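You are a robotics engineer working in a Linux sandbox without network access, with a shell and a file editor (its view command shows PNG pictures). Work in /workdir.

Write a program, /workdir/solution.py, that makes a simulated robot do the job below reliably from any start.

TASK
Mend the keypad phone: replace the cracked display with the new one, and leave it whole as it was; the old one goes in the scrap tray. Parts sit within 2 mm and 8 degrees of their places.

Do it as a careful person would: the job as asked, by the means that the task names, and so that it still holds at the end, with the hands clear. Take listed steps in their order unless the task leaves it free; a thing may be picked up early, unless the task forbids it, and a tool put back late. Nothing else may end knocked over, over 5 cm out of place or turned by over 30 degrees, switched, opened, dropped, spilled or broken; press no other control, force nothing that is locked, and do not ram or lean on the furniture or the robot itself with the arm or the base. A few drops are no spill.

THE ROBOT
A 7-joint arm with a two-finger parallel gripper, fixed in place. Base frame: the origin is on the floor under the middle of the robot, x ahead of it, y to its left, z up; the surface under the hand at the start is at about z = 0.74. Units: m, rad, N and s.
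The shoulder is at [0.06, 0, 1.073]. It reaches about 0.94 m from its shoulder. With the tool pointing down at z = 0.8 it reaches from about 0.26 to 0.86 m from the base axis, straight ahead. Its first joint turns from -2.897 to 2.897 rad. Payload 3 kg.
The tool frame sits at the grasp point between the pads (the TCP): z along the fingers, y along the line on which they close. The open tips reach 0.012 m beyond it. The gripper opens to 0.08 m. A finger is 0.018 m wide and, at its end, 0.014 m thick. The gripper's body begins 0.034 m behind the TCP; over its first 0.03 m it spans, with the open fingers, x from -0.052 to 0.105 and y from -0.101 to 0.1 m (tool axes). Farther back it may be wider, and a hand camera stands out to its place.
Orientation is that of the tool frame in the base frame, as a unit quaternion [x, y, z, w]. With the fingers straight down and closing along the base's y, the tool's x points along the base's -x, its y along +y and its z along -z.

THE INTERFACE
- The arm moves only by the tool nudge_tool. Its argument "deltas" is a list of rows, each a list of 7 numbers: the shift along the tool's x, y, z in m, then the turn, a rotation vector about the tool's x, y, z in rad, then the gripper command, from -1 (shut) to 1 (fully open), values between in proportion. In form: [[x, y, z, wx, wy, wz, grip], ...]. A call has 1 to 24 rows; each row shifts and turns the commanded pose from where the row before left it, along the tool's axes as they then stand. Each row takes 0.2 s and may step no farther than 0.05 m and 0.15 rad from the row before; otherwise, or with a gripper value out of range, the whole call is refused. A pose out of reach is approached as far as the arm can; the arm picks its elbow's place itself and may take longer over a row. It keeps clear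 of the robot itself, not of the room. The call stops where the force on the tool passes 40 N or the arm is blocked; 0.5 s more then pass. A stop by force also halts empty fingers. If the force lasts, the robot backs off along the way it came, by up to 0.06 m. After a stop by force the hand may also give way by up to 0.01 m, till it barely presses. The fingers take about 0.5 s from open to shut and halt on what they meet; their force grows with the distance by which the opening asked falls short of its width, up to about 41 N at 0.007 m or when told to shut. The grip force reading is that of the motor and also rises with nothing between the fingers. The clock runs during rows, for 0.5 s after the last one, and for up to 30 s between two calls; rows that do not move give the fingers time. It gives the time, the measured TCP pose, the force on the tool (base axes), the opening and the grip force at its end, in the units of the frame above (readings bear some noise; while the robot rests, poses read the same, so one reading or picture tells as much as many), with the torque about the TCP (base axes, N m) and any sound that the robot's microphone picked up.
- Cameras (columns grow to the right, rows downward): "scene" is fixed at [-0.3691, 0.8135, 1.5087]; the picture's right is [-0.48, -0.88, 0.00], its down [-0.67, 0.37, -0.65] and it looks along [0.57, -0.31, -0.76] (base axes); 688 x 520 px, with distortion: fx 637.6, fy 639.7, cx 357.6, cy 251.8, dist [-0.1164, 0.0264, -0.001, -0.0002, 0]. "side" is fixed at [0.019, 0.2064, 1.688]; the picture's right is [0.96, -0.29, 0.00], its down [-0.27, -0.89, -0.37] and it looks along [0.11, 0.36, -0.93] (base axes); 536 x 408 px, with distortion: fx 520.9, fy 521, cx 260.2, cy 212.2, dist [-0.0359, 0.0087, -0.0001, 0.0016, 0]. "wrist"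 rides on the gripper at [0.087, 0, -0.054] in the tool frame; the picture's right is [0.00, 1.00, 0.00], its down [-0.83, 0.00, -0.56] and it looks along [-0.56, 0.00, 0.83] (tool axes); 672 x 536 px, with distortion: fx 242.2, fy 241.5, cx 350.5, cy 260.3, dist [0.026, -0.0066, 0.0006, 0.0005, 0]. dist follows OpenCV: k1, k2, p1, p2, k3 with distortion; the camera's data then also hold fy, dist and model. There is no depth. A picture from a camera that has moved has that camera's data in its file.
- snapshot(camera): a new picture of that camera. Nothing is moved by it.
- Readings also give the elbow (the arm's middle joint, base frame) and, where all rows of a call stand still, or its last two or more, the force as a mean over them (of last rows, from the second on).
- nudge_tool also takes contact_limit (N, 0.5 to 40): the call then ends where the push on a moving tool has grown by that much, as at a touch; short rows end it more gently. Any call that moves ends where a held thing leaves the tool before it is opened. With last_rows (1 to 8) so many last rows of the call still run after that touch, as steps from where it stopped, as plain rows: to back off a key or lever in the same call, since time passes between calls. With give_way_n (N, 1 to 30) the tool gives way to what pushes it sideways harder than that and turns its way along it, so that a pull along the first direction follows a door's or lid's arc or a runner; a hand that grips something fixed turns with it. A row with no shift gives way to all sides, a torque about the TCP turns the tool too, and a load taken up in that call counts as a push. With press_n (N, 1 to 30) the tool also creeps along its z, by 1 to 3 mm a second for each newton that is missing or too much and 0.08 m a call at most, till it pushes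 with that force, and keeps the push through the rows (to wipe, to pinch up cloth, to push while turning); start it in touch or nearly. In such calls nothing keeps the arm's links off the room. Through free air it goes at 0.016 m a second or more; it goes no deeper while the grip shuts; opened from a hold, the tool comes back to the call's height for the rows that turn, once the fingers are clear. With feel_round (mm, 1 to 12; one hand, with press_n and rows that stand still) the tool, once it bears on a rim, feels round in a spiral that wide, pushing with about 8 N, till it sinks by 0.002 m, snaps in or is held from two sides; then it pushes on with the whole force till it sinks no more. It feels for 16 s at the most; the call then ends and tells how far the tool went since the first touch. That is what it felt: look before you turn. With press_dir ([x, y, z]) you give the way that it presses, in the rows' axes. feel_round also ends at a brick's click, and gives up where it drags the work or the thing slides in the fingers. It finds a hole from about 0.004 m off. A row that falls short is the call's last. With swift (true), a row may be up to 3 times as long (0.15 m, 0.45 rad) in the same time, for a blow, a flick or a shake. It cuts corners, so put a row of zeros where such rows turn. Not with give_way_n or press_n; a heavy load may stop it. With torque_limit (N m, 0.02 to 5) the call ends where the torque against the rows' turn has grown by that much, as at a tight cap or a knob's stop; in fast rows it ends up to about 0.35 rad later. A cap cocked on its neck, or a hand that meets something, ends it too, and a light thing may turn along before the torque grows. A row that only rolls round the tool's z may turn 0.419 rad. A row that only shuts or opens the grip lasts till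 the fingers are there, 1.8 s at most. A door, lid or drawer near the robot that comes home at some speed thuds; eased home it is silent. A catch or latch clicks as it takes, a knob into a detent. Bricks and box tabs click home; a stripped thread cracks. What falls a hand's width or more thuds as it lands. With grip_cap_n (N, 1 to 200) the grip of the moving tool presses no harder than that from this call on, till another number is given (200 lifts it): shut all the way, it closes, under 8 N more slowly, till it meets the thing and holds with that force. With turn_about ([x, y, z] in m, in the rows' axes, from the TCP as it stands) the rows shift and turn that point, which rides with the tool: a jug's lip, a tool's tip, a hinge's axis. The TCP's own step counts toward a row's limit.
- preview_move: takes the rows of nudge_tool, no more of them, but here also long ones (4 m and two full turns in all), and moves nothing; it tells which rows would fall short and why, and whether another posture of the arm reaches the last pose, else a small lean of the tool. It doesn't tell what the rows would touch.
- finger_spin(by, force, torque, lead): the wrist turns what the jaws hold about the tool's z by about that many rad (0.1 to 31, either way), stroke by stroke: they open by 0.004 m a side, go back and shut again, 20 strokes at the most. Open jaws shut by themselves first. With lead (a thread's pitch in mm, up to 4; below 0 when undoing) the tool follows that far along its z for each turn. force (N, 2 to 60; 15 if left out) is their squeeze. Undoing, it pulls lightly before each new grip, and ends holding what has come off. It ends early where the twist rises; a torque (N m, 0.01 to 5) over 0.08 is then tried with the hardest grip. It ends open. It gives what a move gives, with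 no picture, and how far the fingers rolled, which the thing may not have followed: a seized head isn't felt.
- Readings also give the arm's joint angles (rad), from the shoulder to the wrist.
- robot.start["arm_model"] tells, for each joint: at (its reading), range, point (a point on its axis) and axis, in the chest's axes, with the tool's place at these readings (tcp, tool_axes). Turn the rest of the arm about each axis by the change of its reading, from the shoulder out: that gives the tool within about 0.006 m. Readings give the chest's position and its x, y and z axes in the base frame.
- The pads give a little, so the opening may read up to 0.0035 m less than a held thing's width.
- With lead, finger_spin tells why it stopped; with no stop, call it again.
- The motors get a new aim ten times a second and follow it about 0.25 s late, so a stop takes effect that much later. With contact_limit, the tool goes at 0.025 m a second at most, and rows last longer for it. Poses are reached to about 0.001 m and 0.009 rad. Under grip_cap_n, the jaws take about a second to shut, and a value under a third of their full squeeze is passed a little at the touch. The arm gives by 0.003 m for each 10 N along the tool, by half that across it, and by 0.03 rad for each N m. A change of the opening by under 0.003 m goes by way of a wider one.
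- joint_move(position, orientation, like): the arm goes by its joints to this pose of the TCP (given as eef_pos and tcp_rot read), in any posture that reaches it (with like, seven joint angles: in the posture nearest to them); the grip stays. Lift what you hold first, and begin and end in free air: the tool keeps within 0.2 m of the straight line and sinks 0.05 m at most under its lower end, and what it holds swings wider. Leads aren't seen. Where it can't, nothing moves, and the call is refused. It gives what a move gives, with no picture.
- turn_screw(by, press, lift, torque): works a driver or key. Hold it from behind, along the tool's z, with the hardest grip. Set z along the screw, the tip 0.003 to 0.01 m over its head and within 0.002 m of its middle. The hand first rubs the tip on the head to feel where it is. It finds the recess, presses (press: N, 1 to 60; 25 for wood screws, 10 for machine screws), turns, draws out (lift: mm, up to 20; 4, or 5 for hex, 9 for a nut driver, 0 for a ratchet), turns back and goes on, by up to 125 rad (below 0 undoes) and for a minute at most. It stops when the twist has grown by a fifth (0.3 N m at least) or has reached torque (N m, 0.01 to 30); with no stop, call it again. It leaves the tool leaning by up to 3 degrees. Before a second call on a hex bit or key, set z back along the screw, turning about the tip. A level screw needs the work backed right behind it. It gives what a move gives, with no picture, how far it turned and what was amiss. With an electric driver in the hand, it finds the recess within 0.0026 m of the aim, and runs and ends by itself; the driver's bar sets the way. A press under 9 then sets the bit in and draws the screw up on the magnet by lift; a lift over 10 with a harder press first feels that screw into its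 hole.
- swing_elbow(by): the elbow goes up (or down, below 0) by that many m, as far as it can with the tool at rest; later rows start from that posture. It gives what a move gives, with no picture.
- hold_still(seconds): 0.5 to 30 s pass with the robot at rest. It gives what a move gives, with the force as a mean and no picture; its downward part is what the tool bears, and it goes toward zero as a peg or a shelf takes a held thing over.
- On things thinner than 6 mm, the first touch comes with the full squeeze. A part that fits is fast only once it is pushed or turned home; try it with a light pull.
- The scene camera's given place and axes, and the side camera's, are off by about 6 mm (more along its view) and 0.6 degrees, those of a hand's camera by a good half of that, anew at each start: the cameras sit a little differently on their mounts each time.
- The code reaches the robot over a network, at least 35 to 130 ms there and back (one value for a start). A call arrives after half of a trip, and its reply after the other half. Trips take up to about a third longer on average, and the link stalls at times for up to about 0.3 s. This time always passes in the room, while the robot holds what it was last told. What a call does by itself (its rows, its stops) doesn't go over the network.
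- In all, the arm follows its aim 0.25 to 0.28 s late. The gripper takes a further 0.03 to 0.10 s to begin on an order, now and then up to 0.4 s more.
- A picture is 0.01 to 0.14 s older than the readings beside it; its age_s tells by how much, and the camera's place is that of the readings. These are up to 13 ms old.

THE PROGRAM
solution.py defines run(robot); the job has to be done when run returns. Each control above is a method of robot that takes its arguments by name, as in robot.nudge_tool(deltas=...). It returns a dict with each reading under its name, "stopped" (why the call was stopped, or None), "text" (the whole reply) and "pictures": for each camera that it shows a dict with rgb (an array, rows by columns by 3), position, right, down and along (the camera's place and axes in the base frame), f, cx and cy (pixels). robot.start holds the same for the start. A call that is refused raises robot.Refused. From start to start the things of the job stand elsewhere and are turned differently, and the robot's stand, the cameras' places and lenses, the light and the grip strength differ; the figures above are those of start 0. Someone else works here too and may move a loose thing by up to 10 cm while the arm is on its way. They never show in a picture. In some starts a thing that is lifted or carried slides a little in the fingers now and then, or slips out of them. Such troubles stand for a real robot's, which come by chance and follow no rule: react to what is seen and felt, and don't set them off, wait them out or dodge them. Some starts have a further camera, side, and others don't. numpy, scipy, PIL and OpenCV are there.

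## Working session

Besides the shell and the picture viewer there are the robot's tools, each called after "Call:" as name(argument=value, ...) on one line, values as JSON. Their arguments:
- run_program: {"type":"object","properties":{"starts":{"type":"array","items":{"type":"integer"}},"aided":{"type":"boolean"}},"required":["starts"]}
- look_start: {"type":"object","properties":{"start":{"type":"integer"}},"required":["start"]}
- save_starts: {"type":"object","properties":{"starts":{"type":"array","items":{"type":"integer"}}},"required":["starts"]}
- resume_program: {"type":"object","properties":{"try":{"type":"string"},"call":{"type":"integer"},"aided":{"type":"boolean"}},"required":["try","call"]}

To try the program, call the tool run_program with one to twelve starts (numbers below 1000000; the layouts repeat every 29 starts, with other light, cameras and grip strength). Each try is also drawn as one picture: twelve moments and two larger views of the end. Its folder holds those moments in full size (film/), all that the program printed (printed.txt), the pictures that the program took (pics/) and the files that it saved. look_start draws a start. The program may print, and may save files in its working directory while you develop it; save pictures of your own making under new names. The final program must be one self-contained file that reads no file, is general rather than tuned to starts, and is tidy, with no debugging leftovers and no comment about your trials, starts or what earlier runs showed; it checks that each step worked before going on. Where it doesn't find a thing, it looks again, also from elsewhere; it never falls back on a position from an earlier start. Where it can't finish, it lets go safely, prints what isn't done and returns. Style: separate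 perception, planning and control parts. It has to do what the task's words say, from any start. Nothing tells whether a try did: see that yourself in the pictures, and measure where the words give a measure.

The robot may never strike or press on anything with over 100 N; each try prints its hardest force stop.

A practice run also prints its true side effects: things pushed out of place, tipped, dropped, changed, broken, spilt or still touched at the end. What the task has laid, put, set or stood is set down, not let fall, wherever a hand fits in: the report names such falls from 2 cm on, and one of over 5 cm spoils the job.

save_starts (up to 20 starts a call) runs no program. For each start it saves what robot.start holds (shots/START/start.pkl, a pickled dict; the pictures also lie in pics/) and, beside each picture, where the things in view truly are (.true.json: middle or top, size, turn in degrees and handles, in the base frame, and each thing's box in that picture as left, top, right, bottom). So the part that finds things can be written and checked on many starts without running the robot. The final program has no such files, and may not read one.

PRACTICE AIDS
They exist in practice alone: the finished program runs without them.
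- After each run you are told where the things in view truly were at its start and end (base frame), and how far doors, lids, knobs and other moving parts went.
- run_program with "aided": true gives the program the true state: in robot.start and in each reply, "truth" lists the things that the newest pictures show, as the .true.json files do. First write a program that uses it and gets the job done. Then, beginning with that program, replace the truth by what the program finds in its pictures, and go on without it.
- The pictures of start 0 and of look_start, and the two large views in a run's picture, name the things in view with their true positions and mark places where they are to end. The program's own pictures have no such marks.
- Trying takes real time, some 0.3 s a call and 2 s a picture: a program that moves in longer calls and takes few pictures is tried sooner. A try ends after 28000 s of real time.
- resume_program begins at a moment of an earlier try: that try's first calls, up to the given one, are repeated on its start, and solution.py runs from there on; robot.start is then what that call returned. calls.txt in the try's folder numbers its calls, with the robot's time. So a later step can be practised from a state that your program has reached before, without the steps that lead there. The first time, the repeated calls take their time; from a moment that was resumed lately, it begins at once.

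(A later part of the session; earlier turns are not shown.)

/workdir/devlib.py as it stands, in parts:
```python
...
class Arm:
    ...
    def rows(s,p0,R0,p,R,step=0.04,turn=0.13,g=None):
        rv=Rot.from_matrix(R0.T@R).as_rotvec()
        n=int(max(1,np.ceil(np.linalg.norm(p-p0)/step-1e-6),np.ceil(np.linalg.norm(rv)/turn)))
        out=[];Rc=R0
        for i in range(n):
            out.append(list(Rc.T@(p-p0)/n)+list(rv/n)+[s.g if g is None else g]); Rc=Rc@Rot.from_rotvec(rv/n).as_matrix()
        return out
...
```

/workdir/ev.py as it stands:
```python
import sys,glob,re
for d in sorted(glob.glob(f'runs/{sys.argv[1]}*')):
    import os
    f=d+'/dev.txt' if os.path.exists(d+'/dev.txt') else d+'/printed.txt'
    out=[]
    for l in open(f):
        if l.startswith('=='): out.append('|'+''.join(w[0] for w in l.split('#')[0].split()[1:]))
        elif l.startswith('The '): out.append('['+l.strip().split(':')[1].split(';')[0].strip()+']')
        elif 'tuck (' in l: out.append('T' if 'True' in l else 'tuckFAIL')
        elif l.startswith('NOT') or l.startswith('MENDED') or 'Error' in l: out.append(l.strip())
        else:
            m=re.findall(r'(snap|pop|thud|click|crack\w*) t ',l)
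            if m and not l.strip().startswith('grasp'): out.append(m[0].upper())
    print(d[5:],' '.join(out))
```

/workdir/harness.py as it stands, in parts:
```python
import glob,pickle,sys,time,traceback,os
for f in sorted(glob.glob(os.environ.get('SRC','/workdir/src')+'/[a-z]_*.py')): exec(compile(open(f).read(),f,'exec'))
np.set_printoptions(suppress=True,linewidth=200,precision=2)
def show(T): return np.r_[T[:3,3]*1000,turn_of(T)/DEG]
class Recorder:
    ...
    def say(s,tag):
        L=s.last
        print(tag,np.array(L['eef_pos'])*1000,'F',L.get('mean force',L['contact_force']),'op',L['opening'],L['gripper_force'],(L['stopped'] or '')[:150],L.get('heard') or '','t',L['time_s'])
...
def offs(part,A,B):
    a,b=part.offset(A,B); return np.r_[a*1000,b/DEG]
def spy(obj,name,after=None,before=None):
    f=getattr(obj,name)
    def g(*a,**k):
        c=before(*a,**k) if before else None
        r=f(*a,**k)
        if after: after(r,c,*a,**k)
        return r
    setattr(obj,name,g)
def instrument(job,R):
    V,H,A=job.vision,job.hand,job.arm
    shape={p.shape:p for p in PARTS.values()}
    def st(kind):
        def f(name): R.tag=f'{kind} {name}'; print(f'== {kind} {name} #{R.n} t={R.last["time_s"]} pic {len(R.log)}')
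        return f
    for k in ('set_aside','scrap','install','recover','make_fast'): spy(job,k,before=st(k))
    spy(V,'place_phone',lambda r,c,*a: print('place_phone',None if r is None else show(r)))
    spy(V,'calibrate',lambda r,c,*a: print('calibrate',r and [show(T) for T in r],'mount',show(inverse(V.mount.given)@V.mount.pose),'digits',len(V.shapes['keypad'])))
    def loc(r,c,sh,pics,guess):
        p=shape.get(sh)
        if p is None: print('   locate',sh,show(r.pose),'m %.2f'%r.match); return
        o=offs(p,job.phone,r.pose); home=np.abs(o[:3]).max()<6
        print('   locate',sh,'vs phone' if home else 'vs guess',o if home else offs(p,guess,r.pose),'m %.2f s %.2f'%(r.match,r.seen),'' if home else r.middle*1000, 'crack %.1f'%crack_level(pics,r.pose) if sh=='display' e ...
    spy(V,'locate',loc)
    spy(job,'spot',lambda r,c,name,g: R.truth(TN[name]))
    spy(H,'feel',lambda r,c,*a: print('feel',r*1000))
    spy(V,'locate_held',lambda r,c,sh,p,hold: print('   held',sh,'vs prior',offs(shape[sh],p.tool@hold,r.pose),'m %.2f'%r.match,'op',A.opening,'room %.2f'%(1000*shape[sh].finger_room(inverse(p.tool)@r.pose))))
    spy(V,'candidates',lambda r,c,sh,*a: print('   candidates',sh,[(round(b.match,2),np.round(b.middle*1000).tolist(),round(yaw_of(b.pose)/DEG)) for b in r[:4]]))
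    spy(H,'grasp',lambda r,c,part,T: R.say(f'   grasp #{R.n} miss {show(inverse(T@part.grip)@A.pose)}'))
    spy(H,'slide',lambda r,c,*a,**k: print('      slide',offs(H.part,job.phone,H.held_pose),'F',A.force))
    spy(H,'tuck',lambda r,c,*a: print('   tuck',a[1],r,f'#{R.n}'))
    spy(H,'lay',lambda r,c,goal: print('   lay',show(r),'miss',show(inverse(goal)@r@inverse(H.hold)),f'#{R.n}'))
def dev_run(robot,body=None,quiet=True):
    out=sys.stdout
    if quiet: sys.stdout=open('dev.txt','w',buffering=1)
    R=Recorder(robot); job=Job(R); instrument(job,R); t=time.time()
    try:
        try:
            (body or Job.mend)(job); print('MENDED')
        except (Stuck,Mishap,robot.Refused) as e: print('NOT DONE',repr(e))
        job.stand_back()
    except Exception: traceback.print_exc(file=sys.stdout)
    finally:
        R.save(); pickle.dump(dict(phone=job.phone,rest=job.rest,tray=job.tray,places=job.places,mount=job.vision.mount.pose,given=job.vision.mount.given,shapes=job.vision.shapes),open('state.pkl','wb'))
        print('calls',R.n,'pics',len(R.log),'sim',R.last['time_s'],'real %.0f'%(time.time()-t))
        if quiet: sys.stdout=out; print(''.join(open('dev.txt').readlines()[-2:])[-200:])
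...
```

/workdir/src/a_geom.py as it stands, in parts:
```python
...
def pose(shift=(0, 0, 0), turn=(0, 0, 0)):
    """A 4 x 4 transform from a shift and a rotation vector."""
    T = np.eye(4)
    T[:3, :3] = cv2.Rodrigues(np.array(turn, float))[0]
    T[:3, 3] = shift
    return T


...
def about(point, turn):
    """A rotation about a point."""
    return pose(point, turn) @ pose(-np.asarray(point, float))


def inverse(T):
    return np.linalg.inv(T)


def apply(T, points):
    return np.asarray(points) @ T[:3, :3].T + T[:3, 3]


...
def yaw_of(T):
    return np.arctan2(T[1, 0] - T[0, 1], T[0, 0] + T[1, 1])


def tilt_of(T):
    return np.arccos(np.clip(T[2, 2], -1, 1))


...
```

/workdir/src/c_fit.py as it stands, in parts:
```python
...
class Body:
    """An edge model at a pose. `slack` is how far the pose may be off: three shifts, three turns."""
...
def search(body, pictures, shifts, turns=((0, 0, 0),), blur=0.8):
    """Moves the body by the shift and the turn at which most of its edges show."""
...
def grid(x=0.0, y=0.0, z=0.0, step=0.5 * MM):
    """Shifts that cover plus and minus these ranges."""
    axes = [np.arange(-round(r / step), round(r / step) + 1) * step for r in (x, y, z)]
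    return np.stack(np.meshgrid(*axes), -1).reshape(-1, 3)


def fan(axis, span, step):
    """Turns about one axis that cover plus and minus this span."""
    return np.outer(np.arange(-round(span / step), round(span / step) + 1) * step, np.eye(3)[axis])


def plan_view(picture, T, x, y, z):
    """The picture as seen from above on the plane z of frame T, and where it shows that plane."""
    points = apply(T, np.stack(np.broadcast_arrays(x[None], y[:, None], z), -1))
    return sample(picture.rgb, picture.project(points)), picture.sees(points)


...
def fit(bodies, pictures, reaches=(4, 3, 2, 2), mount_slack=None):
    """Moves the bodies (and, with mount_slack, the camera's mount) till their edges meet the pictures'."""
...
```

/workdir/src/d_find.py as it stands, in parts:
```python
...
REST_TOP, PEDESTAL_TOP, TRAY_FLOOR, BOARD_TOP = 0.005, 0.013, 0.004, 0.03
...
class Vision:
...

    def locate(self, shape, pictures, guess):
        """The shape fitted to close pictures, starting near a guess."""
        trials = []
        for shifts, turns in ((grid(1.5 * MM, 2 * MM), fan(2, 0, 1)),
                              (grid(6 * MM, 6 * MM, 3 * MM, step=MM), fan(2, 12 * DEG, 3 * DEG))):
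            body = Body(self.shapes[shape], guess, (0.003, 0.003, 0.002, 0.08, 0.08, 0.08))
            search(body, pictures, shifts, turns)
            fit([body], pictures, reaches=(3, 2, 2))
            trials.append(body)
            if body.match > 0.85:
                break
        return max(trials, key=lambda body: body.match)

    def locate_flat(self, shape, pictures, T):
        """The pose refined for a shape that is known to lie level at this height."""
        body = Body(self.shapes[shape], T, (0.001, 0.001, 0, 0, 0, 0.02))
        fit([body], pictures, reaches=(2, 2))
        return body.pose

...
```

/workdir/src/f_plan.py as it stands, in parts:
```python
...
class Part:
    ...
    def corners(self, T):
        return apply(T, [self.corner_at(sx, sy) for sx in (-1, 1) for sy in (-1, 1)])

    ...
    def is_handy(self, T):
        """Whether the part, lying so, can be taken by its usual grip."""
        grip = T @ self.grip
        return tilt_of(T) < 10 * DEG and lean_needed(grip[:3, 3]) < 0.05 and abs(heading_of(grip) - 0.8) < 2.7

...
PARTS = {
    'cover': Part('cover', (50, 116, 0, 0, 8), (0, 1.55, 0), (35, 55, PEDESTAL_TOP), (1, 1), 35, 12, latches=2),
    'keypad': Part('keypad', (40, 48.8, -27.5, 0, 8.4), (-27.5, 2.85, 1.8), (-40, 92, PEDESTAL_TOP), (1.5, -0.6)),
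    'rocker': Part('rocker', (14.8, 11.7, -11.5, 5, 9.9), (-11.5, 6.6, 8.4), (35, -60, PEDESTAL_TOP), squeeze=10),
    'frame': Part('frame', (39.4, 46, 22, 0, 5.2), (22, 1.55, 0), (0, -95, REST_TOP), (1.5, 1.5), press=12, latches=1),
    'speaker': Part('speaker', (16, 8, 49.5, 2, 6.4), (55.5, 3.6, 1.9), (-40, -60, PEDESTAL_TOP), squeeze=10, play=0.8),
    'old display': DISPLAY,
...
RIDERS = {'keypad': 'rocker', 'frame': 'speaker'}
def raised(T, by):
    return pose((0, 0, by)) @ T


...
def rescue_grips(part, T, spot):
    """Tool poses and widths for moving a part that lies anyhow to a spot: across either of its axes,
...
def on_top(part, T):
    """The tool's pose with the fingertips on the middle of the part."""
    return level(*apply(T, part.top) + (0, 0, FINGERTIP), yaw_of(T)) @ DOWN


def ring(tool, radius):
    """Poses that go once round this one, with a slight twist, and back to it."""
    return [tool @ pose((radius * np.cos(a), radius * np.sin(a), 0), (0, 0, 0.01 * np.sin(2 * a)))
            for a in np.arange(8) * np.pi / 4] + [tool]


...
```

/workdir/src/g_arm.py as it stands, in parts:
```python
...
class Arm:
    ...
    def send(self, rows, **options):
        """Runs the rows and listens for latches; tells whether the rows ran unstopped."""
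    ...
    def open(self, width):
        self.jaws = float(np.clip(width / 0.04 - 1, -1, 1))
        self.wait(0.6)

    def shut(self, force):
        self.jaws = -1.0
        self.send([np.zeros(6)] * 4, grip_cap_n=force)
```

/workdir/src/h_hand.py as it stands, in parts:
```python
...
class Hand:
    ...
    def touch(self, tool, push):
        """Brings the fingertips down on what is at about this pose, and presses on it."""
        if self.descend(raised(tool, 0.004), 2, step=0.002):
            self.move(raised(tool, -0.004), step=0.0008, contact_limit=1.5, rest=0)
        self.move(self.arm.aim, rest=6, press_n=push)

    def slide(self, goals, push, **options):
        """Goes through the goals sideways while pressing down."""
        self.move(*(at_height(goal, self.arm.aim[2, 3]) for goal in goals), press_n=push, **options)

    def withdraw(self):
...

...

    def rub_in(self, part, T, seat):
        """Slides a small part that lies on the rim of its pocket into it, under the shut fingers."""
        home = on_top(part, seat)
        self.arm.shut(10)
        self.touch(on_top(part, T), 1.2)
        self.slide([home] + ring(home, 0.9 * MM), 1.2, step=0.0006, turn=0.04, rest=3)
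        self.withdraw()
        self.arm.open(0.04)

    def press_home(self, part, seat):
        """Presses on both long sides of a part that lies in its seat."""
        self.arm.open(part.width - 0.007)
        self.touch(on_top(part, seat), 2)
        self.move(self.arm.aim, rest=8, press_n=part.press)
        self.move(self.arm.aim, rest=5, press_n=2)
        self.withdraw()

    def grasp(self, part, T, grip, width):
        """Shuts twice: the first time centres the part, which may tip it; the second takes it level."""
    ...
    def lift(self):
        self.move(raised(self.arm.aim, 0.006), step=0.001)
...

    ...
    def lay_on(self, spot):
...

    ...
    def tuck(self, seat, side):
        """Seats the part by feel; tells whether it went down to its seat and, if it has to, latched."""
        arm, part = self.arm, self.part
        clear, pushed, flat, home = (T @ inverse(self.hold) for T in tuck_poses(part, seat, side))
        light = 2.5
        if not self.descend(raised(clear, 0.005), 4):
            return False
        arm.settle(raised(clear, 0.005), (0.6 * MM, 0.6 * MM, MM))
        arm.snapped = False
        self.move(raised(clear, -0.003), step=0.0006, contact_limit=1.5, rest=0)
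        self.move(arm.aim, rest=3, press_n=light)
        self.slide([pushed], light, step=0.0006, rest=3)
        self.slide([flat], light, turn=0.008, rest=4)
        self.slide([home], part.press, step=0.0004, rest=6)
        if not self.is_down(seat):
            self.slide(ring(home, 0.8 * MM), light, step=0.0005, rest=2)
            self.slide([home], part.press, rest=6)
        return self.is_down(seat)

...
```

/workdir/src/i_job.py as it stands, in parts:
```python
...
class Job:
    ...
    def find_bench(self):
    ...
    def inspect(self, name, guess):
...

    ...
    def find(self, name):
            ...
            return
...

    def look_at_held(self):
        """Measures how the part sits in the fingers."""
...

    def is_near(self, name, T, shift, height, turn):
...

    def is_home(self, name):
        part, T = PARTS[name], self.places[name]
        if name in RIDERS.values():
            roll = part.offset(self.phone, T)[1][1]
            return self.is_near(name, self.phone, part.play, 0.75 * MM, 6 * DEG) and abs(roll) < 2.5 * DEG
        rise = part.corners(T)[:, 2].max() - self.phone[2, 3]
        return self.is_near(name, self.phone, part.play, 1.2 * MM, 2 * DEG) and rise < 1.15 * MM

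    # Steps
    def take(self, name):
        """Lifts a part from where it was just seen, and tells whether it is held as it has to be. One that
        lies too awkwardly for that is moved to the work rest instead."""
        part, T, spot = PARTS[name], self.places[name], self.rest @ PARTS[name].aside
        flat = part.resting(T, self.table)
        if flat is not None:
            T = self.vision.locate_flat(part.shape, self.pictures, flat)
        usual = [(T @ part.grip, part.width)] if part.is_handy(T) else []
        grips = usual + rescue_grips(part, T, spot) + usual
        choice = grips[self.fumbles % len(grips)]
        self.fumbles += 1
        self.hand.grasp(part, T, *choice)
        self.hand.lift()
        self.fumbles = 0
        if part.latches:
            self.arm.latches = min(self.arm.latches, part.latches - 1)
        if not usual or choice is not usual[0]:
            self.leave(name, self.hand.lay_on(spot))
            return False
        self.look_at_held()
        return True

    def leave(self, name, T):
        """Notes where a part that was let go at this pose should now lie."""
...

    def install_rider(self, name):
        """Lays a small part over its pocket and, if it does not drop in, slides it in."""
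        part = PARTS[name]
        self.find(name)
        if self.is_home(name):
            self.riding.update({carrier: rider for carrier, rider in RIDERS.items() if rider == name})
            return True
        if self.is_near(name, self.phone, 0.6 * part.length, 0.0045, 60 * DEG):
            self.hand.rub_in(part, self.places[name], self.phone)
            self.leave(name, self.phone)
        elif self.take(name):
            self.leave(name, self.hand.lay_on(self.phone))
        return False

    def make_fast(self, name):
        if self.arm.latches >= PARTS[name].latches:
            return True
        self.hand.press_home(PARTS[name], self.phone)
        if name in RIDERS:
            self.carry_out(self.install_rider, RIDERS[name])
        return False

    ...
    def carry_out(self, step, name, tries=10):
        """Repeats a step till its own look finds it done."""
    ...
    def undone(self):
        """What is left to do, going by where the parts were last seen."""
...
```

```bash
cd /workdir; python - <<'E'
p='src/i_job.py'; s=open(p).read()
a=s.index("        usual = [(T @ part.grip"); b=s.index("            self.leave(name, self.hand.lay_on(spot))\n            return False\n        self.look_at_held()")
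s=s[:a]+'''        usual = [(T @ part.grip, part.width)] * 2 if part.is_handy(T) else []
        grips = usual + rescue_grips(part, T, spot)
        choice = self.fumbles % len(grips)
        self.fumbles += 1
        self.hand.grasp(part, T, *grips[choice])
        self.fumbles = 0
        self.hand.lift()
        if part.latches:
            self.arm.latches = min(self.arm.latches, part.latches - 1)
        if choice >= len(usual):
'''+s[b:]
open(p,'w').write(s)
p='harness.py'; s=open(p).read()
s=s.replace("('set_aside','scrap','install','recover','make_fast')","('set_aside','scrap','install','install_rider','recover','make_fast')")
s=s.replace("""spy(H,'grasp',lambda r,c,part,T: R.say(f'   grasp #{R.n} miss {show(inverse(T@part.grip)@A.pose)}'))""",
"""spy(H,'grasp',lambda r,c,part,T,grip,w: R.say(f'   grasp #{R.n} miss {show(inverse(grip)@A.pose)}'),lambda part,T,grip,w: (w!=part.width or tilt_of(T)>0.05) and print('   grip',w,'part',show(T),'tool',show(grip@DOWN)))
    spy(H,'rub_in',lambda r,c,*a: print('   rub',f'#{R.n}'))""")
s=s.replace("spy(H,'slide',lambda r,c,*a,**k: print('      slide',offs(H.part,job.phone,H.held_pose),'F',A.force))","spy(H,'slide',lambda r,c,*a,**k: print('      slide',offs(H.part,job.phone,H.held_pose) if H.part else show(inverse(job.phone)@A.pose@DOWN),'F',A.force))")
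s=s.replace("[(round(b.match,2),np.round(b.middle*1000).tolist(),round(yaw_of(b.pose)/DEG)) for b in r[:4]]","[(round(float(b.match),2),np.round(b.middle*1000).astype(int).tolist(),round(yaw_of(b.pose)/DEG),round(tilt_of(b.pose)/DEG)) for b in r[:4]]")
s=s.replace("'' if home else r.middle*1000, 'crack","'' if home else np.r_[r.middle*1000,yaw_of(r.pose)/DEG,tilt_of(r.pose)/DEG], 'crack")
s=s.replace('''def dev_run(robot,body=None,quiet=True):''','''def dropper(job,R,chance,only=None,span=(0.05,0.95)):
    rng=np.random.default_rng(int(abs(sum(R.start['joint angles']))*1e4)+int(os.environ.get('SEED',0))); done=set(); A=job.arm; send=A.send
    def f(rows,**k):
        lat=np.linalg.norm(np.sum(rows,0)[:2])
        if job.hand.part is not None and lat>0.06 and R.tag not in done and 'recover' not in R.tag:
            done.add(R.tag)
            if rng.random()<chance and (only is None or any(o in R.tag for o in only)):
                d=np.cumsum(np.linalg.norm(np.array(rows)[:,:2],axis=1)); i=int(np.searchsorted(d,rng.uniform(*span)*d[-1]))
                op=(job.hand.width+0.008)/0.04-1
                D=[list(map(float,r))+[-1.0] for r in rows[:i]]+[list(map(float,r))+[op] for r in rows[i:i+1]]+[[0.]*6+[op]]*2+[[0.]*6+[-1.]]*3
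                A.reading=R.nudge_tool(deltas=D); A.reading['stopped']='dropped by the test'
                print('   DROP',R.tag,f'#{R.n}',apply(inverse(job.phone),apply(job.hand.held_pose,job.hand.part.middle))*1000); return False
        return send(rows,**k)
    A.send=f
def dev_run(robot,body=None,quiet=True,drop=None):''')
s=s.replace("instrument(job,R); t=time.time()\n","instrument(job,R); t=time.time()\n    if drop: dropper(job,R,*drop)\n")
s=s.replace("print('NOT DONE',repr(e))","print('NOT DONE',repr(e),job.undone())")
open(p,'w').write(s)
p='ev.py'; s=open(p).read()
s=s.replace("        elif 'tuck (' in l","        elif 'DROP' in l: out.append('DROP')\n        elif l.startswith('   rub'): out.append('RUB')\n        elif l.startswith('   grip'): out.append('G')\n        elif 'tuck (' in l")
open(p,'w').write(s)
E
cat > solution.py <<'E'
import sys
sys.path.insert(0,'/workdir')
from harness import *
def body(job):
    job.find_bench(); job.carry_out(job.set_aside,'cover')
    H,A=job.hand,job.arm
    # put riders out of their pockets on purpose, then let the program mend it
    for name,off in (('speaker',(1.8,0.5,8)),('rocker',(2,1,-10)),('speaker',(-1,-3,-15)),('rocker',(-1,-4,5)),('rocker',(1,6,25))):
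        part=PARTS[name]; job.find(name); T=job.places[name]
        grip=raised(T@part.grip,0.0021 if name=='rocker' else 0)
        H.grasp(part,T,grip,part.width); H.lift()
        spot=job.phone@pose((off[0]*MM,off[1]*MM,0))@about(part.middle,(0,0,off[2]*DEG))
        job.leave(name,H.lay_on(spot)); print('PLACED',name,off)
        job.carry_out(job.install_rider,name)
    job.carry_out(job.set_aside,'speaker'); job.carry_out(job.install_rider,'speaker')
    name='rocker'; part=PARTS[name]; job.find(name); T=job.places[name]
    H.grasp(part,T,raised(T@part.grip,0.0021),part.width); H.lift(); job.leave(name,H.lay_on(job.rest@part.aside))
    job.carry_out(job.install_rider,name)
def run(robot): dev_run(robot,body)
E
python -c "
import sys; sys.path.insert(0,'/workdir'); import harness"
```

```text
(no output)
```

Call:
run_program(starts=[1,14], aided=true)

```text
start 1: the program ran to its end; ended at 745 s after 393 calls; force stops 0; side effects: none; picture: runs/025_start1/film.png
truly, at the start (base frame, m): new display middle [0.32, -0.545, 0.755], turned -98.0 degrees; keypad middle [0.422, -0.42, 0.774], turned -90.0 degrees; menu rocker middle [0.438, -0.42, 0.777], turned -90.0 degrees; display frame middle [0.475, -0.42, 0.773], turned -90.0 degrees; front cover middle [0.45, -0.42, 0.774], turned -90.0 degrees; cracked display middle [0.471, -0.42, 0.772], turned -90.0 degrees; scrap top [0.505, -0.575, 0.744], turned -90.0 degrees; nylon washer middle [0.397, -0.062, 0.755], turned -90.0 degrees; thumb nut middle [0.379, -0.107, 0.752], turned 90.0 degrees; thumb nut middle [0.432, -0.107, 0.752], turned 90.0 degrees; nylon washer middle [0.463, -0.062, 0.755], turned -90.0 degrees; corner block middle [0.396, -0.002, 0.753], turned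 0.0 degrees; nylon washer middle [0.331, -0.062, 0.755], turned -90.0 degrees; fittings board middle [0.43, -0.05, 0.746], turned -90.0 degrees; corner block middle [0.464, -0.002, 0.753], turned 90.0 degrees; corner block middle [0.33, 0.001, 0.753], turned -90.0 degrees
truly, at the end (base frame, m): new display middle [0.32, -0.545, 0.755], turned -98.0 degrees; ear speaker middle [0.499, -0.419, 0.774], turned -89.0 degrees; keypad middle [0.422, -0.42, 0.774], turned -90.0 degrees; menu rocker middle [0.439, -0.42, 0.778], turned -85.0 degrees; display frame middle [0.475, -0.42, 0.773], turned -89.0 degrees; front cover middle [0.491, -0.297, 0.757], turned -90.0 degrees; cracked display middle [0.471, -0.42, 0.772], turned -90.0 degrees; scrap top [0.505, -0.575, 0.744], turned -90.0 degrees; work rest middle [0.435, -0.265, 0.75], turned -90.0 degrees; display rest middle [0.32, -0.545, 0.746], turned -101.0 degrees; scrap tray middle [0.505, -0.575, 0.751], turned -90.0 degrees; thumb nut middle [0.379, -0.107, 0.752], turned 90.0 degrees; thumb nut middle [0.432, -0.107, 0.752], turned 90.0 degrees; thumb nut middle [0.484, -0.107, 0.752], turned 90.0 degrees; keypad phone leaflet middle [0.7, -0.433, 0.873], turned -90.0 degrees; thumb nut middle [0.537, -0.107, 0.752], turned 90.0 degrees
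NOT DONE Mishap('something is in the way of the fingers') ['scrap the old display', 'fit the cover', 'fit the rocker', 'fit the new display', 'latch the phone']
calls 393 pics 95 sim 745.3 real 751

start 14: the program ran to its end; ended at 126 s after 74 calls; force stops 0; side effects: none; picture: runs/025_start14/film.png
truly, at the start (base frame, m): new display middle [0.546, 0.319, 0.755], turned 13.0 degrees; keypad middle [0.47, 0.422, 0.774], turned 0.0 degrees; menu rocker middle [0.47, 0.438, 0.777], turned 0.0 degrees; display frame middle [0.47, 0.475, 0.773], turned 0.0 degrees; front cover middle [0.47, 0.45, 0.774], turned 0.0 degrees; cracked display middle [0.47, 0.471, 0.772], turned 0.0 degrees; scrap top [0.586, 0.495, 0.744], turned 122.0 degrees; work rest middle [0.315, 0.435, 0.75], turned 0.0 degrees; thumb nut middle [0.157, 0.379, 0.752], turned 180.0 degrees; display rest middle [0.546, 0.319, 0.746], turned 10.0 degrees; thumb nut middle [0.157, 0.432, 0.752], turned 180.0 degrees; thumb nut middle [0.157, 0.484, 0.752], turned 180.0 degrees; nylon washer middle [0.112, 0.463, 0.755], turned 0.0 degrees; fittings board middle [0.1, 0.43, 0.746], turned 0.0 degrees
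truly, at the end (base frame, m): new display middle [0.546, 0.319, 0.755], turned 13.0 degrees; ear speaker middle [0.47, 0.499, 0.774], turned 0.0 degrees; keypad middle [0.47, 0.422, 0.774], turned 0.0 degrees; menu rocker middle [0.47, 0.438, 0.777], turned 0.0 degrees; display frame middle [0.47, 0.475, 0.773], turned 0.0 degrees; front cover middle [0.35, 0.491, 0.757], turned 0.0 degrees; cracked display middle [0.47, 0.471, 0.772], turned 0.0 degrees; scrap top [0.586, 0.495, 0.744], turned 122.0 degrees; work rest middle [0.315, 0.435, 0.75], turned 0.0 degrees; display rest middle [0.546, 0.319, 0.746], turned 10.0 degrees; scrap tray middle [0.586, 0.495, 0.751], turned 122.0 degrees; thumb nut middle [0.157, 0.379, 0.752], turned 180.0 degrees; thumb nut middle [0.157, 0.432, 0.752], turned 180.0 degrees; keypad phone leaflet middle [0.471, 0.688, 0.873], turned 1.0 degrees; thumb nut middle [0.157, 0.484, 0.752], turned 180.0 degrees; thumb nut middle [0.157, 0.537, 0.752], turned 180.0 degrees
NOT DONE Mishap('the fingers did not close on its sides') ['scrap the old display', 'fit the cover', 'fit the speaker', 'fit the new display', 'latch the phone']
calls 74 pics 18 sim 125.8 real 149
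```

```bash
cd /workdir; tail -n +14 runs/025_start1/dev.txt | grep -v "^   held\|^== " | cut -c1-150; tail -12 runs/025_start14/moves.txt | cut -c1-200; tail -6 runs/025_start14/dev.txt
```

```text
   locate cover vs guess [-1.62 -0.39 -6.33  0.25 -0.13  0.09] m 0.94 s 1.00 [ 489.92 -296.9   760.56  -89.97    0.28] 
      truth front cover ([0.491, -0.297, 0.757], -90.0, 0, [0.753, 0.761])
   locate speaker vs phone [ 0.1   0.01  0.02  0.31  0.05 -0.12] m 1.00 s 1.00  
      truth ear speaker ([0.499, -0.42, 0.774], -90.0, 0, [0.772, 0.776])
   grasp #69 miss [ 0.71 -0.16  0.15  0.04 -0.27 -0.24] [ 504.2 -420.2  785.9] F [0.03, 0.14, -0.19] op 0.0152 9.0   t 119.7
   lay [ 449.9  -428.19  772.69    0.09    0.09  -82.32] miss [ 0.49  0.16 -2.65 -0.11 -0.01  0.31] #76
PLACED speaker (1.8, 0.5, 8)
   locate speaker vs phone [ 1.49  0.83  1.51 -2.85 -0.1   7.67] m 0.45 s 1.00  
      truth ear speaker ([0.499, -0.421, 0.776], -82.0, 19, [0.772, 0.78])
   candidates speaker [(1.0, [500, -421, 778], -80, 17), (0.71, [506, -416, 768], 103, 13), (0.7, [492, -434, 775], 81, 23), (0.57, [451, -434, 777], 
   locate speaker vs phone [  1.55  -0.39   1.8  -17.27  -2.24   9.2 ] m 1.00 s 1.00  
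      truth ear speaker ([0.499, -0.421, 0.776], -82.0, 19, [0.772, 0.78])
      slide [-0.42 48.63 19.25  0.   -0.23 -0.11] F [ 0.56 -0.33  1.8 ]
   rub #93
   locate speaker vs phone [ 1.67  0.12  0.19  0.29 -0.47 -0.05] m 0.93 s 1.00  
      truth ear speaker ([0.499, -0.422, 0.775], -90.0, 3, [0.772, 0.777])
      slide [ 0.38 49.63 19.25  0.11  0.    0.12] F [ 0.7 -0.3  1.2]
   rub #106
   locate speaker vs phone [ 0.65 -0.44  0.65 -0.7  -0.6   1.07] m 0.95 s 1.00  
      truth ear speaker ([0.499, -0.421, 0.775], -91.0, 3, [0.772, 0.777])
   locate rocker vs phone [ 0.14 -0.27  0.1   1.45 -0.39  0.09] m 0.97 s 1.00  
      truth menu rocker ([0.438, -0.42, 0.777], -90.0, 0, [0.775, 0.78])
   grasp #121 miss [-0.15  0.27  0.09 -0.05  0.19 -0.03] [ 437.5 -419.7  791.1] F [-0.3, 0.01, -0.14] op 0.0146 6.5   t 212.9
   lay [ 450.4  -423.65  769.72    0.      0.18  -99.76] miss [-0.1   0.19  0.31 -0.1   0.12 -0.25] #128
PLACED rocker (2, 1, -10)
   locate rocker vs phone [ 2.28  1.37  0.52  1.94 -0.34 -9.78] m 0.97 s 1.00  
      truth menu rocker ([0.439, -0.422, 0.778], -100.0, 0, [0.776, 0.781])
      slide [ -0.82 -11.57  21.85  -0.    -0.    -0.23] F [ 0.1  -0.15  0.77]
   rub #141
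   locate rocker vs phone [ 0.13 -0.03 -0.08  1.57 -0.24 -1.39] m 0.99 s 1.00  
      truth menu rocker ([0.438, -0.42, 0.777], -92.0, 0, [0.775, 0.78])
   locate speaker vs phone [ 0.65 -0.48  0.38 -0.69 -1.    0.9 ] m 1.00 s 1.00  
      truth ear speaker ([0.499, -0.421, 0.775], -91.0, 3, [0.772, 0.777])
   grasp #157 miss [-0.05 -0.16  0.4  -0.08 -0.23 -0.13] [ 504.7 -420.4  785.9] F [-0.14, 0.34, 0.02] op 0.0153 9.3   t 271.9
   lay [ 448.22 -406.54  772.85    0.28   -0.09 -105.06] miss [-0.12 -0.5  -3.   -0.14 -0.21  0.06] #164
PLACED speaker (-1, -3, -15)
   locate speaker vs phone [ -0.24  -1.73   1.74  -4.     0.45 -15.76] m 0.57 s 1.00  
      truth ear speaker ([0.497, -0.419, 0.776], -104.0, 18, [0.772, 0.78])
   candidates speaker [(1.0, [497, -420, 779], 78, 17), (0.77, [492, -434, 775], 82, 25), (0.75, [504, -417, 769], -101, 10), (0.64, [426, -420, 779],
   locate speaker vs phone [ -0.33  -2.92   2.15  -4.13  24.7  164.59] m 1.00 s 1.00  
      truth ear speaker ([0.497, -0.419, 0.776], -104.0, 18, [0.772, 0.78])
      slide [ 0.08 49.03 18.45 -0.11 -0.   -0.11] F [-0.38  0.07  1.29]
   rub #181
   locate speaker vs phone [ 0.12  0.02  0.02 -0.46  0.2  -0.32] m 1.00 s 1.00  
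      truth ear speaker ([0.499, -0.42, 0.774], -91.0, 0, [0.772, 0.776])
   locate rocker vs phone [-0.05  0.26 -0.33  1.75 -0.37 -1.53] m 1.00 s 1.00  
      truth menu rocker ([0.438, -0.42, 0.777], -92.0, 0, [0.775, 0.78])
   grasp #197 miss [-0.01 -0.03 -0.34 -0.03  0.15  0.07] [ 437.8 -419.8  791.1] F [0.08, -0.09, 0.13] op 0.0144 9.3   t 344.8
   lay [ 445.19 -418.04  772.07   -0.09    0.27  -84.96] miss [ 0.16 -0.16 -2.07 -0.12  0.22 -0.05] #204
PLACED rocker (-1, -4, 5)
   locate rocker vs phone [-0.15 -3.1   2.02 -8.19  0.88  3.09] m 0.85 s 1.00  
      truth menu rocker ([0.435, -0.42, 0.779], -89.0, 21, [0.775, 0.784])
   candidates rocker [(0.89, [435, -420, 782], -88, 10), (0.75, [488, -434, 775], 178, 7), (0.6, [457, -434, 775], 179, 8), (0.55, [446, -424, 768], 8
   locate rocker vs phone [-0.33 -2.79  1.77 -9.55  0.86  2.66] m 0.85 s 1.00  
      truth menu rocker ([0.435, -0.42, 0.779], -89.0, 21, [0.775, 0.784])
   locate rocker vs guess [ 1.04 -0.06 -0.49 -0.57  0.18 -0.56] m 0.57 s 1.00 [ 486.79 -434.05  774.7   177.06    6.84] 
      truth menu rocker ([0.435, -0.42, 0.779], -89.0, 21, [0.775, 0.784])
   locate rocker vs guess [-0.69 -0.12 -0.57 -0.85 -0.77  1.49] m 0.58 s 1.00 [ 457.99 -433.94  774.47 -179.87    7.02] 
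      truth menu rocker ([0.435, -0.42, 0.779], -89.0, 21, [0.775, 0.784])
   candidates rocker [(0.7, [460, -583, 747], -176, 6), (0.69, [498, -413, 766], 8, 10), (0.67, [461, -593, 746], 90, 10), (0.64, [408, -426, 767], -8
   locate rocker vs guess [-1.3   0.65 -0.45 -0.18  0.21 -0.18] m 0.26 s 1.00 [ 461.49 -583.83  746.93 -176.23    6.14] 
      truth menu rocker ([0.435, -0.42, 0.779], -89.0, 21, [0.775, 0.784])
   candidates rocker []
   locate rocker vs guess [ 1.19 -0.99  1.74 -0.32  2.29 -6.99] m 0.46 s 1.00 [ 499.29 -414.32  767.74    0.96    7.38] 
      truth menu rocker ([0.435, -0.42, 0.779], -89.0, 21, [0.775, 0.784])
   candidates rocker [(0.64, [458, -434, 775], 176, 6), (0.63, [486, -405, 775], 178, 4), (0.61, [437, -421, 783], -8, 11), (0.54, [488, -433, 776], 9
   locate rocker vs guess [ 0.38 -0.1  -0.38 -0.02 -1.49  2.57] m 0.59 s 1.00 [ 457.97 -433.91  774.65  178.09    5.59] 
      truth menu rocker ([0.435, -0.42, 0.779], -89.0, 21, [0.775, 0.784])
   locate rocker vs guess [-0.45  1.52  0.21  1.82  0.5   4.89] m 0.58 s 1.00 [ 486.59 -406.46  774.85 -177.57    6.04] 
      truth menu rocker ([0.435, -0.42, 0.779], -89.0, 21, [0.775, 0.784])
   locate rocker vs phone [ 0.02 -1.53  2.9  10.46 12.48 79.65] m 0.50 s 1.00  
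      truth menu rocker ([0.435, -0.42, 0.779], -89.0, 21, [0.775, 0.784])
   locate rocker vs guess [ 2.47  4.18 -3.38  0.09 -0.3  -1.89] m 0.26 s 1.00 [ 457.19 -590.44  742.3    88.35    9.61] 
      truth menu rocker ([0.435, -0.42, 0.779], -89.0, 21, [0.775, 0.784])
   candidates rocker []
   candidates rocker [(0.8, [488, -433, 775], -84, 3), (0.8, [619, -331, 777], 66, 5), (0.8, [616, -326, 769], -109, 7), (0.75, [614, -533, 766], 91, 
   locate rocker vs guess [-0.38  0.1   0.06 -0.25  2.03 -3.56] m 0.61 s 1.00 [ 488.17 -432.61  774.8   -87.71    1.18] 
      truth menu rocker ([0.435, -0.42, 0.779], -89.0, 21, [0.775, 0.784])
   candidates rocker [(0.89, [435, -420, 782], -88, 20), (0.59, [458, -434, 775], 179, 5), (0.58, [488, -433, 775], 96, 7), (0.49, [488, -424, 774], -
   locate rocker vs phone [ -0.05  -4.29   2.01 -20.57   0.22   2.26] m 0.91 s 1.00  
      truth menu rocker ([0.435, -0.42, 0.779], -89.0, 21, [0.775, 0.784])
      slide [  0.38 -11.67  21.75   0.     0.     0.35] F [-0.4 -0.7 -0.1]
   rub #278
   locate rocker vs phone [-0.62 -0.1  -0.28  1.4  -0.14 -0.16] m 1.00 s 1.00  
      truth menu rocker ([0.438, -0.419, 0.777], -91.0, 0, [0.775, 0.78])
   locate rocker vs phone [-0.48 -0.22 -0.03  1.43 -0.24 -0.46] m 1.00 s 1.00  
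      truth menu rocker ([0.438, -0.419, 0.777], -91.0, 0, [0.775, 0.78])
   grasp #293 miss [ 0.3  -0.13 -0.35 -0.13  0.17  0.  ] [ 437.1 -419.5  791.4] F [0.2, 0.16, -0.04] op 0.0146 9.2   t 578.0
   lay [ 453.75 -416.18  769.4    -0.09   -0.09  -65.04] miss [0.62 0.21 0.64 0.11 0.02 0.04] #300
PLACED rocker (1, 6, 25)
   locate rocker vs phone [ 0.87  5.7   1.05  1.91  0.16 25.14] m 0.98 s 1.00  
      truth menu rocker ([0.444, -0.421, 0.778], -65.0, 0, [0.776, 0.781])
      slide [  0.78 -12.07  22.55   0.34   0.     0.35] F [0.26 0.09 1.76]
   rub #313
   locate rocker vs phone [ 0.21  0.6   0.52  4.39 -1.01  3.8 ] m 1.00 s 1.00  
      truth menu rocker ([0.439, -0.42, 0.778], -85.0, 5, [0.775, 0.781])
   locate speaker vs phone [ 0.1   0.16 -0.06 -0.58  0.27 -0.37] m 1.00 s 1.00  
      truth ear speaker ([0.499, -0.42, 0.774], -91.0, 0, [0.772, 0.776])
   grasp #335 miss [-0.57 -0.03  0.1  -0.34 -0.11 -0.03] [ 505.7 -420.1  785.9] F [0.14, 0.22, 0.13] op 0.0153 9.3   t 645.9
   lay [ 324.08 -223.88  750.43    0.23    0.05  -90.29] miss [ 1.15  0.36  0.5  -0.17 -0.12  0.3 ] #343
   locate speaker vs guess [ 0.06 -0.08  0.22 -0.13  0.09 -0.18] m 1.00 s 1.00 [ 373.46 -224.2   757.13  -90.46    0.16] 
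      truth ear speaker ([0.373, -0.224, 0.755], -90.0, 0, [0.753, 0.757])
   locate speaker vs guess [-0.09  0.1  -0.4  -0.26 -0.16  0.18] m 1.00 s 1.00 [ 373.58 -224.1   756.73  -90.28    0.4 ] 
      truth ear speaker ([0.373, -0.224, 0.755], -90.0, 0, [0.753, 0.757])
   grasp #360 miss [ 0.54  0.    0.2  -0.   -0.11 -0.02] [ 378.7 -224.1  766.8] F [0.27, 0.18, 0.05] op 0.0157 6.5   t 687.1
      #366 10 {'contact_limit': 2} [ 503.4 -421.1  785.4] F [-0.3, 0.9, 0.2] op 0.0156 6.3 stopped in row 8: the force on the tool changed by as much 
   lay [ 450.5  -420.76  769.72    0.06    0.16  -90.02] miss [-1.05 -0.89  0.39 -0.14  0.06  0.01] #368
   locate speaker vs phone [ 1.13 -0.28  0.17 -1.37 -0.59 -0.11] m 0.95 s 1.00  
      truth ear speaker ([0.498, -0.421, 0.775], -92.0, 4, [0.772, 0.777])
      #376 11 {'contact_limit': 1.5} [ 499.2 -421.3  789.4] F [-0.4, 0.2, -1.0] op 0.0 14.2 stopped in row 7: the force on the tool changed by as much
      slide [ 0.28 49.53 18.45  0.    0.   -0.11] F [-0.07  0.35  1.01]
   rub #380
   locate speaker vs phone [-0.49  0.64 -0.38 -0.17 -0.18  0.34] m 1.00 s 1.00  
      truth ear speaker ([0.499, -0.419, 0.774], -89.0, 0, [0.772, 0.776])
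   locate rocker vs phone [ 0.07  1.03  0.18  5.78 -0.86  4.82] m 0.99 s 1.00  
      truth menu rocker ([0.439, -0.42, 0.778], -85.0, 5, [0.775, 0.781])
   grip 0.0148 part [ 450.91 -419.07  771.41    3.82   -5.16  -85.1 ] tool [ 437.59 -419.84  791.21    3.82   -5.16  -85.1 ]
NOT DONE Mishap('something is in the way of the fingers') ['scrap the old display', 'fit the cover', 'fit the rocker', 'fit the new display', 'latch t
calls 393 pics 95 sim 745.3 real 751
63 set_aside cover 2 d [ 0.4 -0.3 -0.1]  [469.7 504.5 784.4] [0.707, -0.707, 0.005, 0.004] [0.6, -0.1, 0.3] 0.0215  
64 set_aside cover 2 d [-0.9  0.1 -0.4]  [469.2 505.5 785. ] [0.708, -0.706, 0.005, 0.004] [0.0, 0.7, -0.7] 0.0215  
65 set_aside cover 2 d [ 0.4 -0.1  0.4]  [469.9 504.2 784.2] [0.708, -0.706, 0.004, 0.004] [0.4, -0.2, 0.0] 0.0215  
66 set_aside cover 2 d [-0.   0.  -0.5]  [470.6 505.  785.2] [0.707, -0.707, 0.005, 0.004] [0.0, 0.3, 0.0] 0.0215  
67 set_aside cover 2 d [-0.3  0.3  0.4]  [469.2 505.3 785.1] [0.708, -0.706, 0.005, 0.004] [0.5, -0.3, -1.0] 0.0215  
68 set_aside cover 2 d [ 0.1 -0.2 -0.2]  [469.9 505.1 785.3] [-0.705, 0.709, -0.006, -0.002] [0.4, 0.5, -0.4] 0.0215  
69 set_aside cover 4 d [0. 0. 0.] {'grip_cap_n': 4} [469.9 505.1 785.6] [-0.705, 0.709, -0.006, -0.002] [-0.23, -0.03, 0.61] 0.0158  
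70 set_aside cover 3 d [0. 0. 0.]  [469.9 505.  784.8] [-0.705, 0.709, -0.006, -0.002] [0.03, -0.33, 0.5] 0.0199  
71 set_aside cover 4 d [0. 0. 0.] {'grip_cap_n': 4} [470.  505.1 784.8] [-0.705, 0.709, -0.006, -0.002] [0.3, 0.07, 0.16] 0.0181  
72 set_aside cover 3 d [0. 0. 0.]  [470.  505.1 784.8] [-0.705, 0.709, -0.006, -0.002] [-0.12, -0.16, 0.02] 0.0217  
73 set_aside cover 3 d [  0.3  -0.1 -24.9]  [469.8 505.  809.3] [-0.705, 0.709, -0.006, -0.002] [-0.3, -0.5, -0.2] 0.0217  
74 set_aside cover 7 d [ 126.5   49.4 -129.3]  [417.1 380.3 938.9] [-0.705, 0.709, -0.001, -0.001] [0.3, -0.8, 1.5] 0.0217  
   locate cover vs guess [ 0.65  0.17 -0.65  0.61 -0.04  0.02] m 0.98 s 1.00 [349.79 490.48 759.9    0.39   0.61] 
      truth front cover ([0.35, 0.491, 0.757], 0.0, 0, [0.753, 0.761])
   locate speaker vs phone [-0.1   0.07 -0.87 -0.69 -0.18 -0.11] m 0.96 s 1.00  
      truth ear speaker ([0.47, 0.499, 0.774], 0.0, 0, [0.772, 0.776])
NOT DONE Mishap('the fingers did not close on its sides') ['scrap the old display', 'fit the cover', 'fit the speaker', 'fit the new display', 'latch the phone']
calls 74 pics 18 sim 125.8 real 149
```

```bash
cd /workdir; grep "#366\|#376" runs/025_start1/dev.txt | cut -c100-; sed -n '/^36[4-8] \|^37[4-9] \|^8[7-9] \|^9[0-3] /p' runs/025_start1/moves.txt | cut -c1-250
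```

```text
in row 8: the force on the tool changed by as much as was asked; the commanded pose now lies on the row's line, as far along as the tool got pop t 698.4
 in row 7: the force on the tool changed by as much as was asked; the commanded pose now lies on the row's line, as far along as the tool got snap t 714.8
87 install_rider speaker 9 d [ 0.   0.1 15.6] {'contact_limit': 2} [ 499.9 -421.1  794.7] [-0.081, 0.997, -0.001, -0.001] [0.6, -0.6, 0.5] 0.0  
88 install_rider speaker 11 d [ 0.  -0.   8.1] {'contact_limit': 1.5} [ 499.9 -421.1  791.4] [-0.081, 0.997, -0.001, -0.001] [-0.5, -0.5, 0.4] 0.0 stopped in row 7: the force on the tool changed by as much a 
89 install_rider speaker 7 d [0. 0. 0.] {'press_n': 1.2} [ 499.9 -421.1  791.4] [-0.081, 0.997, -0.001, -0.001] [-0.16, 0.24, 1.07] 0.0  
90 install_rider speaker 24 d [0.8 1.3 0. ] {'press_n': 1.2} [ 498.3 -419.5  789.2] [0.0, 1.0, -0.003, 0.0] [1.1, 0.5, 1.8] 0.0  
91 install_rider speaker 2 d [0. 0. 0.] {'press_n': 1.2} [ 498.1 -419.5  789.3] [0.001, 1.0, -0.002, 0.0] [0.56, -0.33, 1.8] 0.0  
92 install_rider speaker 2 d [  0.    0.  -21.2]  [ 499.4 -419.2  810.2] [0.001, 1.0, -0.002, 0.0] [-0.8, -1.3, 0.4] 0.0  
93 install_rider speaker 3 d [0. 0. 0.]  [ 499.4 -419.2  810.3] [0.001, 1.0, -0.002, 0.0] [-0.23, 0.0, -0.13] 0.04  
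364 install_rider speaker 11 d [-124.4 -195.8   -0.5]  [ 500.2 -419.   798.7] [0.001, 1.0, 0.004, -0.001] [-0.8, 1.0, -0.7] 0.0157  
365 install_rider speaker 7 d [-1.7 -1.  10.1] {'contact_limit': 2} [ 503.5 -420.8  788.5] [0.001, 1.0, 0.004, -0.001] [0.3, -0.5, 0.1] 0.0157  
366 install_rider speaker 10 d [0.5 0.2 6.9] {'contact_limit': 2} [ 503.4 -421.1  785.4] [0.001, 1.0, 0.004, -0.001] [-0.3, 0.9, 0.2] 0.0156 stopped in row 8: the force on the tool changed by as much a pop
367 install_rider speaker 3 d [0. 0. 0.]  [ 502.5 -421.9  785.3] [0.001, 1.0, 0.004, -0.001] [0.2, -0.19, 0.02] 0.0228  
368 install_rider speaker 3 d [  0.    0.1 -24.7]  [ 502.8 -422.   810.4] [0.001, 1.0, 0.004, 0.0] [-0.2, -0.4, -0.3] 0.0228  
374 install_rider speaker 6 d [18.4 -0.7  5.2]  [ 499.3 -421.1  809.7] [0.001, 1.0, 0.0, 0.0] [-0.2, 0.2, -0.4] 0.0  
375 install_rider speaker 10 d [ 0.2  0.  16.9] {'contact_limit': 2} [ 499.6 -421.1  793.3] [0.0, 1.0, 0.0, 0.0] [0.6, -0.5, 0.1] 0.0  
376 install_rider speaker 11 d [0.2 0.  8.1] {'contact_limit': 1.5} [ 499.2 -421.3  789.4] [0.0, 1.0, 0.0, 0.0] [-0.4, 0.2, -1.0] 0.0 stopped in row 7: the force on the tool changed by as much a snap
377 install_rider speaker 7 d [0. 0. 0.] {'press_n': 1.2} [ 499.2 -421.2  789.3] [0.0, 1.0, 0.0, 0.0] [-0.33, 0.36, 1.62] 0.0  
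378 install_rider speaker 24 d [0.3 1.3 0. ] {'press_n': 1.2} [ 499.  -420.2  788.5] [0.001, 1.0, 0.0, 0.0] [-0.07, 0.35, 1.01] 0.0  
379 install_rider speaker 2 d [  0.    0.  -21.8]  [ 498.9 -420.   809.3] [0.001, 1.0, 0.0, 0.0] [-1.0, -0.7, -0.5] 0.0  
```

```bash
cd /workdir; python - <<'E'
p='src/h_hand.py'; s=open(p).read()
a=s.index("    def rub_in("); b=s.index("    def press_home(")
s=s[:a]+'''    def rub_in(self, part, T, seat):
        """Slides a small part that lies on the rim of its pocket into it, under the shut fingers; tells
        whether they felt it down."""
        home = on_top(part, seat)
        self.arm.shut(10)
        self.touch(on_top(part, T), 1.2)
        for radius in (MM, 2 * MM, 3 * MM):
            self.slide([home] + ring(home, radius, 30 * radius), 1.2, step=0.0008, turn=0.04, rest=3)
            down = self.arm.pose[2, 3] < home[2, 3] + 0.4 * MM
            if down:
                break
        self.withdraw()
        self.arm.open(0.04)
        return down

'''+s[b:]
s=s.replace("ring(home, 0.8 * MM), light","ring(home, 0.8 * MM, 0.01), light")
open(p,'w').write(s)
p='src/f_plan.py'; s=open(p).read()
s=s.replace('''def ring(tool, radius):
    """Poses that go once round this one, with a slight twist, and back to it."""
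    return [tool @ pose((radius * np.cos(a), radius * np.sin(a), 0), (0, 0, 0.01 * np.sin(2 * a)))''','''def ring(tool, radius, twist):
    """Poses that go once round this one, twisting to and fro, and back to it."""
    return [tool @ pose((radius * np.cos(a), radius * np.sin(a), 0), (0, 0, twist * np.sin(2 * a)))''')
s=s.replace("(14.8, 11.7, -11.5, 5, 9.9)","(14.8, 11.7, -11.5, 5, 9.5)").replace("(16, 8, 49.5, 2, 6.4)","(16, 8, 49.5, 2, 6.1)").replace("squeeze=10, play=0.8","squeeze=10, play=0.6").replace("(35, -60, PEDESTAL_TOP), squeeze=10)","(35, -60, PEDESTAL_TOP), squeeze=10, play=0.9)")
open(p,'w').write(s)
p='src/i_job.py'; s=open(p).read()
a=s.index("    def is_home("); b=s.index("    # Steps")
s=s[:a]+'''    def is_home(self, name):
        part, T = PARTS[name], self.places[name]
        if name in RIDERS.values():
            return self.is_near(name, self.phone, part.play, 0.8 * MM, 3.5 * DEG)
        rise = part.corners(T)[:, 2].max() - self.phone[2, 3]
        return self.is_near(name, self.phone, part.play, 1.2 * MM, 2 * DEG) and rise < 1.15 * MM

'''+s[b:]
a=s.index("    def install_rider("); b=s.index("    def make_fast(")
s=s[:a]+'''    def install_rider(self, name):
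        """Lays a small part over its pocket and, if it does not drop in, slides it in."""
        part = PARTS[name]
        self.find(name)
        if not self.is_near(name, self.phone, 0.6 * part.length, 0.0045, 60 * DEG):
            if self.take(name):
                self.leave(name, self.hand.lay_on(self.phone))
            return False
        if not self.is_home(name):
            down = self.hand.rub_in(part, self.places[name], self.phone)
            self.leave(name, self.phone)
            if not (down and self.inspect(name, self.phone) and self.is_near(name, self.phone, 0.0013, 0.0013, 0.09)):
                return False
        self.riding.update({carrier: rider for carrier, rider in RIDERS.items() if rider == name})
        return True

'''+s[b:]
open(p,'w').write(s)
p='src/d_find.py'; s=open(p).read()
a=s.index("    def locate("); b=s.index("    def locate_flat(")
s=s[:a]+'''    def locate(self, shape, pictures, guess):
        """The shape fitted to close pictures, starting near a guess and casting wider while the fit is poor."""
        trials = []
        for shifts, turns, lean in ((grid(1.5 * MM, 2 * MM), fan(2, 0, 1), 0.08),
                                    (grid(6 * MM, 6 * MM, 3 * MM, step=MM), fan(2, 12 * DEG, 3 * DEG), 0.08),
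                                    (grid(4 * MM, 4 * MM, 3 * MM, step=MM), cone(20 * DEG, 10 * DEG), 0.3)):
            body = Body(self.shapes[shape], guess, (0.003, 0.003, 0.002, lean, lean, 0.08))
            search(body, pictures, shifts, turns)
            fit([body], pictures, reaches=(3, 2, 2) if lean < 0.1 else (3, 3, 2, 2, 2))
            trials.append(body)
            if body.match > 0.88:
                break
        return max(trials, key=lambda body: body.match)

'''+s[b:]
open(p,'w').write(s)
p='src/c_fit.py'; s=open(p).read()
s=s.replace('''def plan_view(''','''def cone(span, step):
    """Tilts to all sides that cover this span."""
    return [x + y for x in fan(0, span, step) for y in fan(1, span, step) if np.linalg.norm(x + y) < span + step / 2]


def plan_view(''')
open(p,'w').write(s)
E
cat > solution.py <<'E'
import sys
sys.path.insert(0,'/workdir')
from harness import *
def run(robot): dev_run(robot,drop=(0.5,))
E
```

```text
(no output)
```

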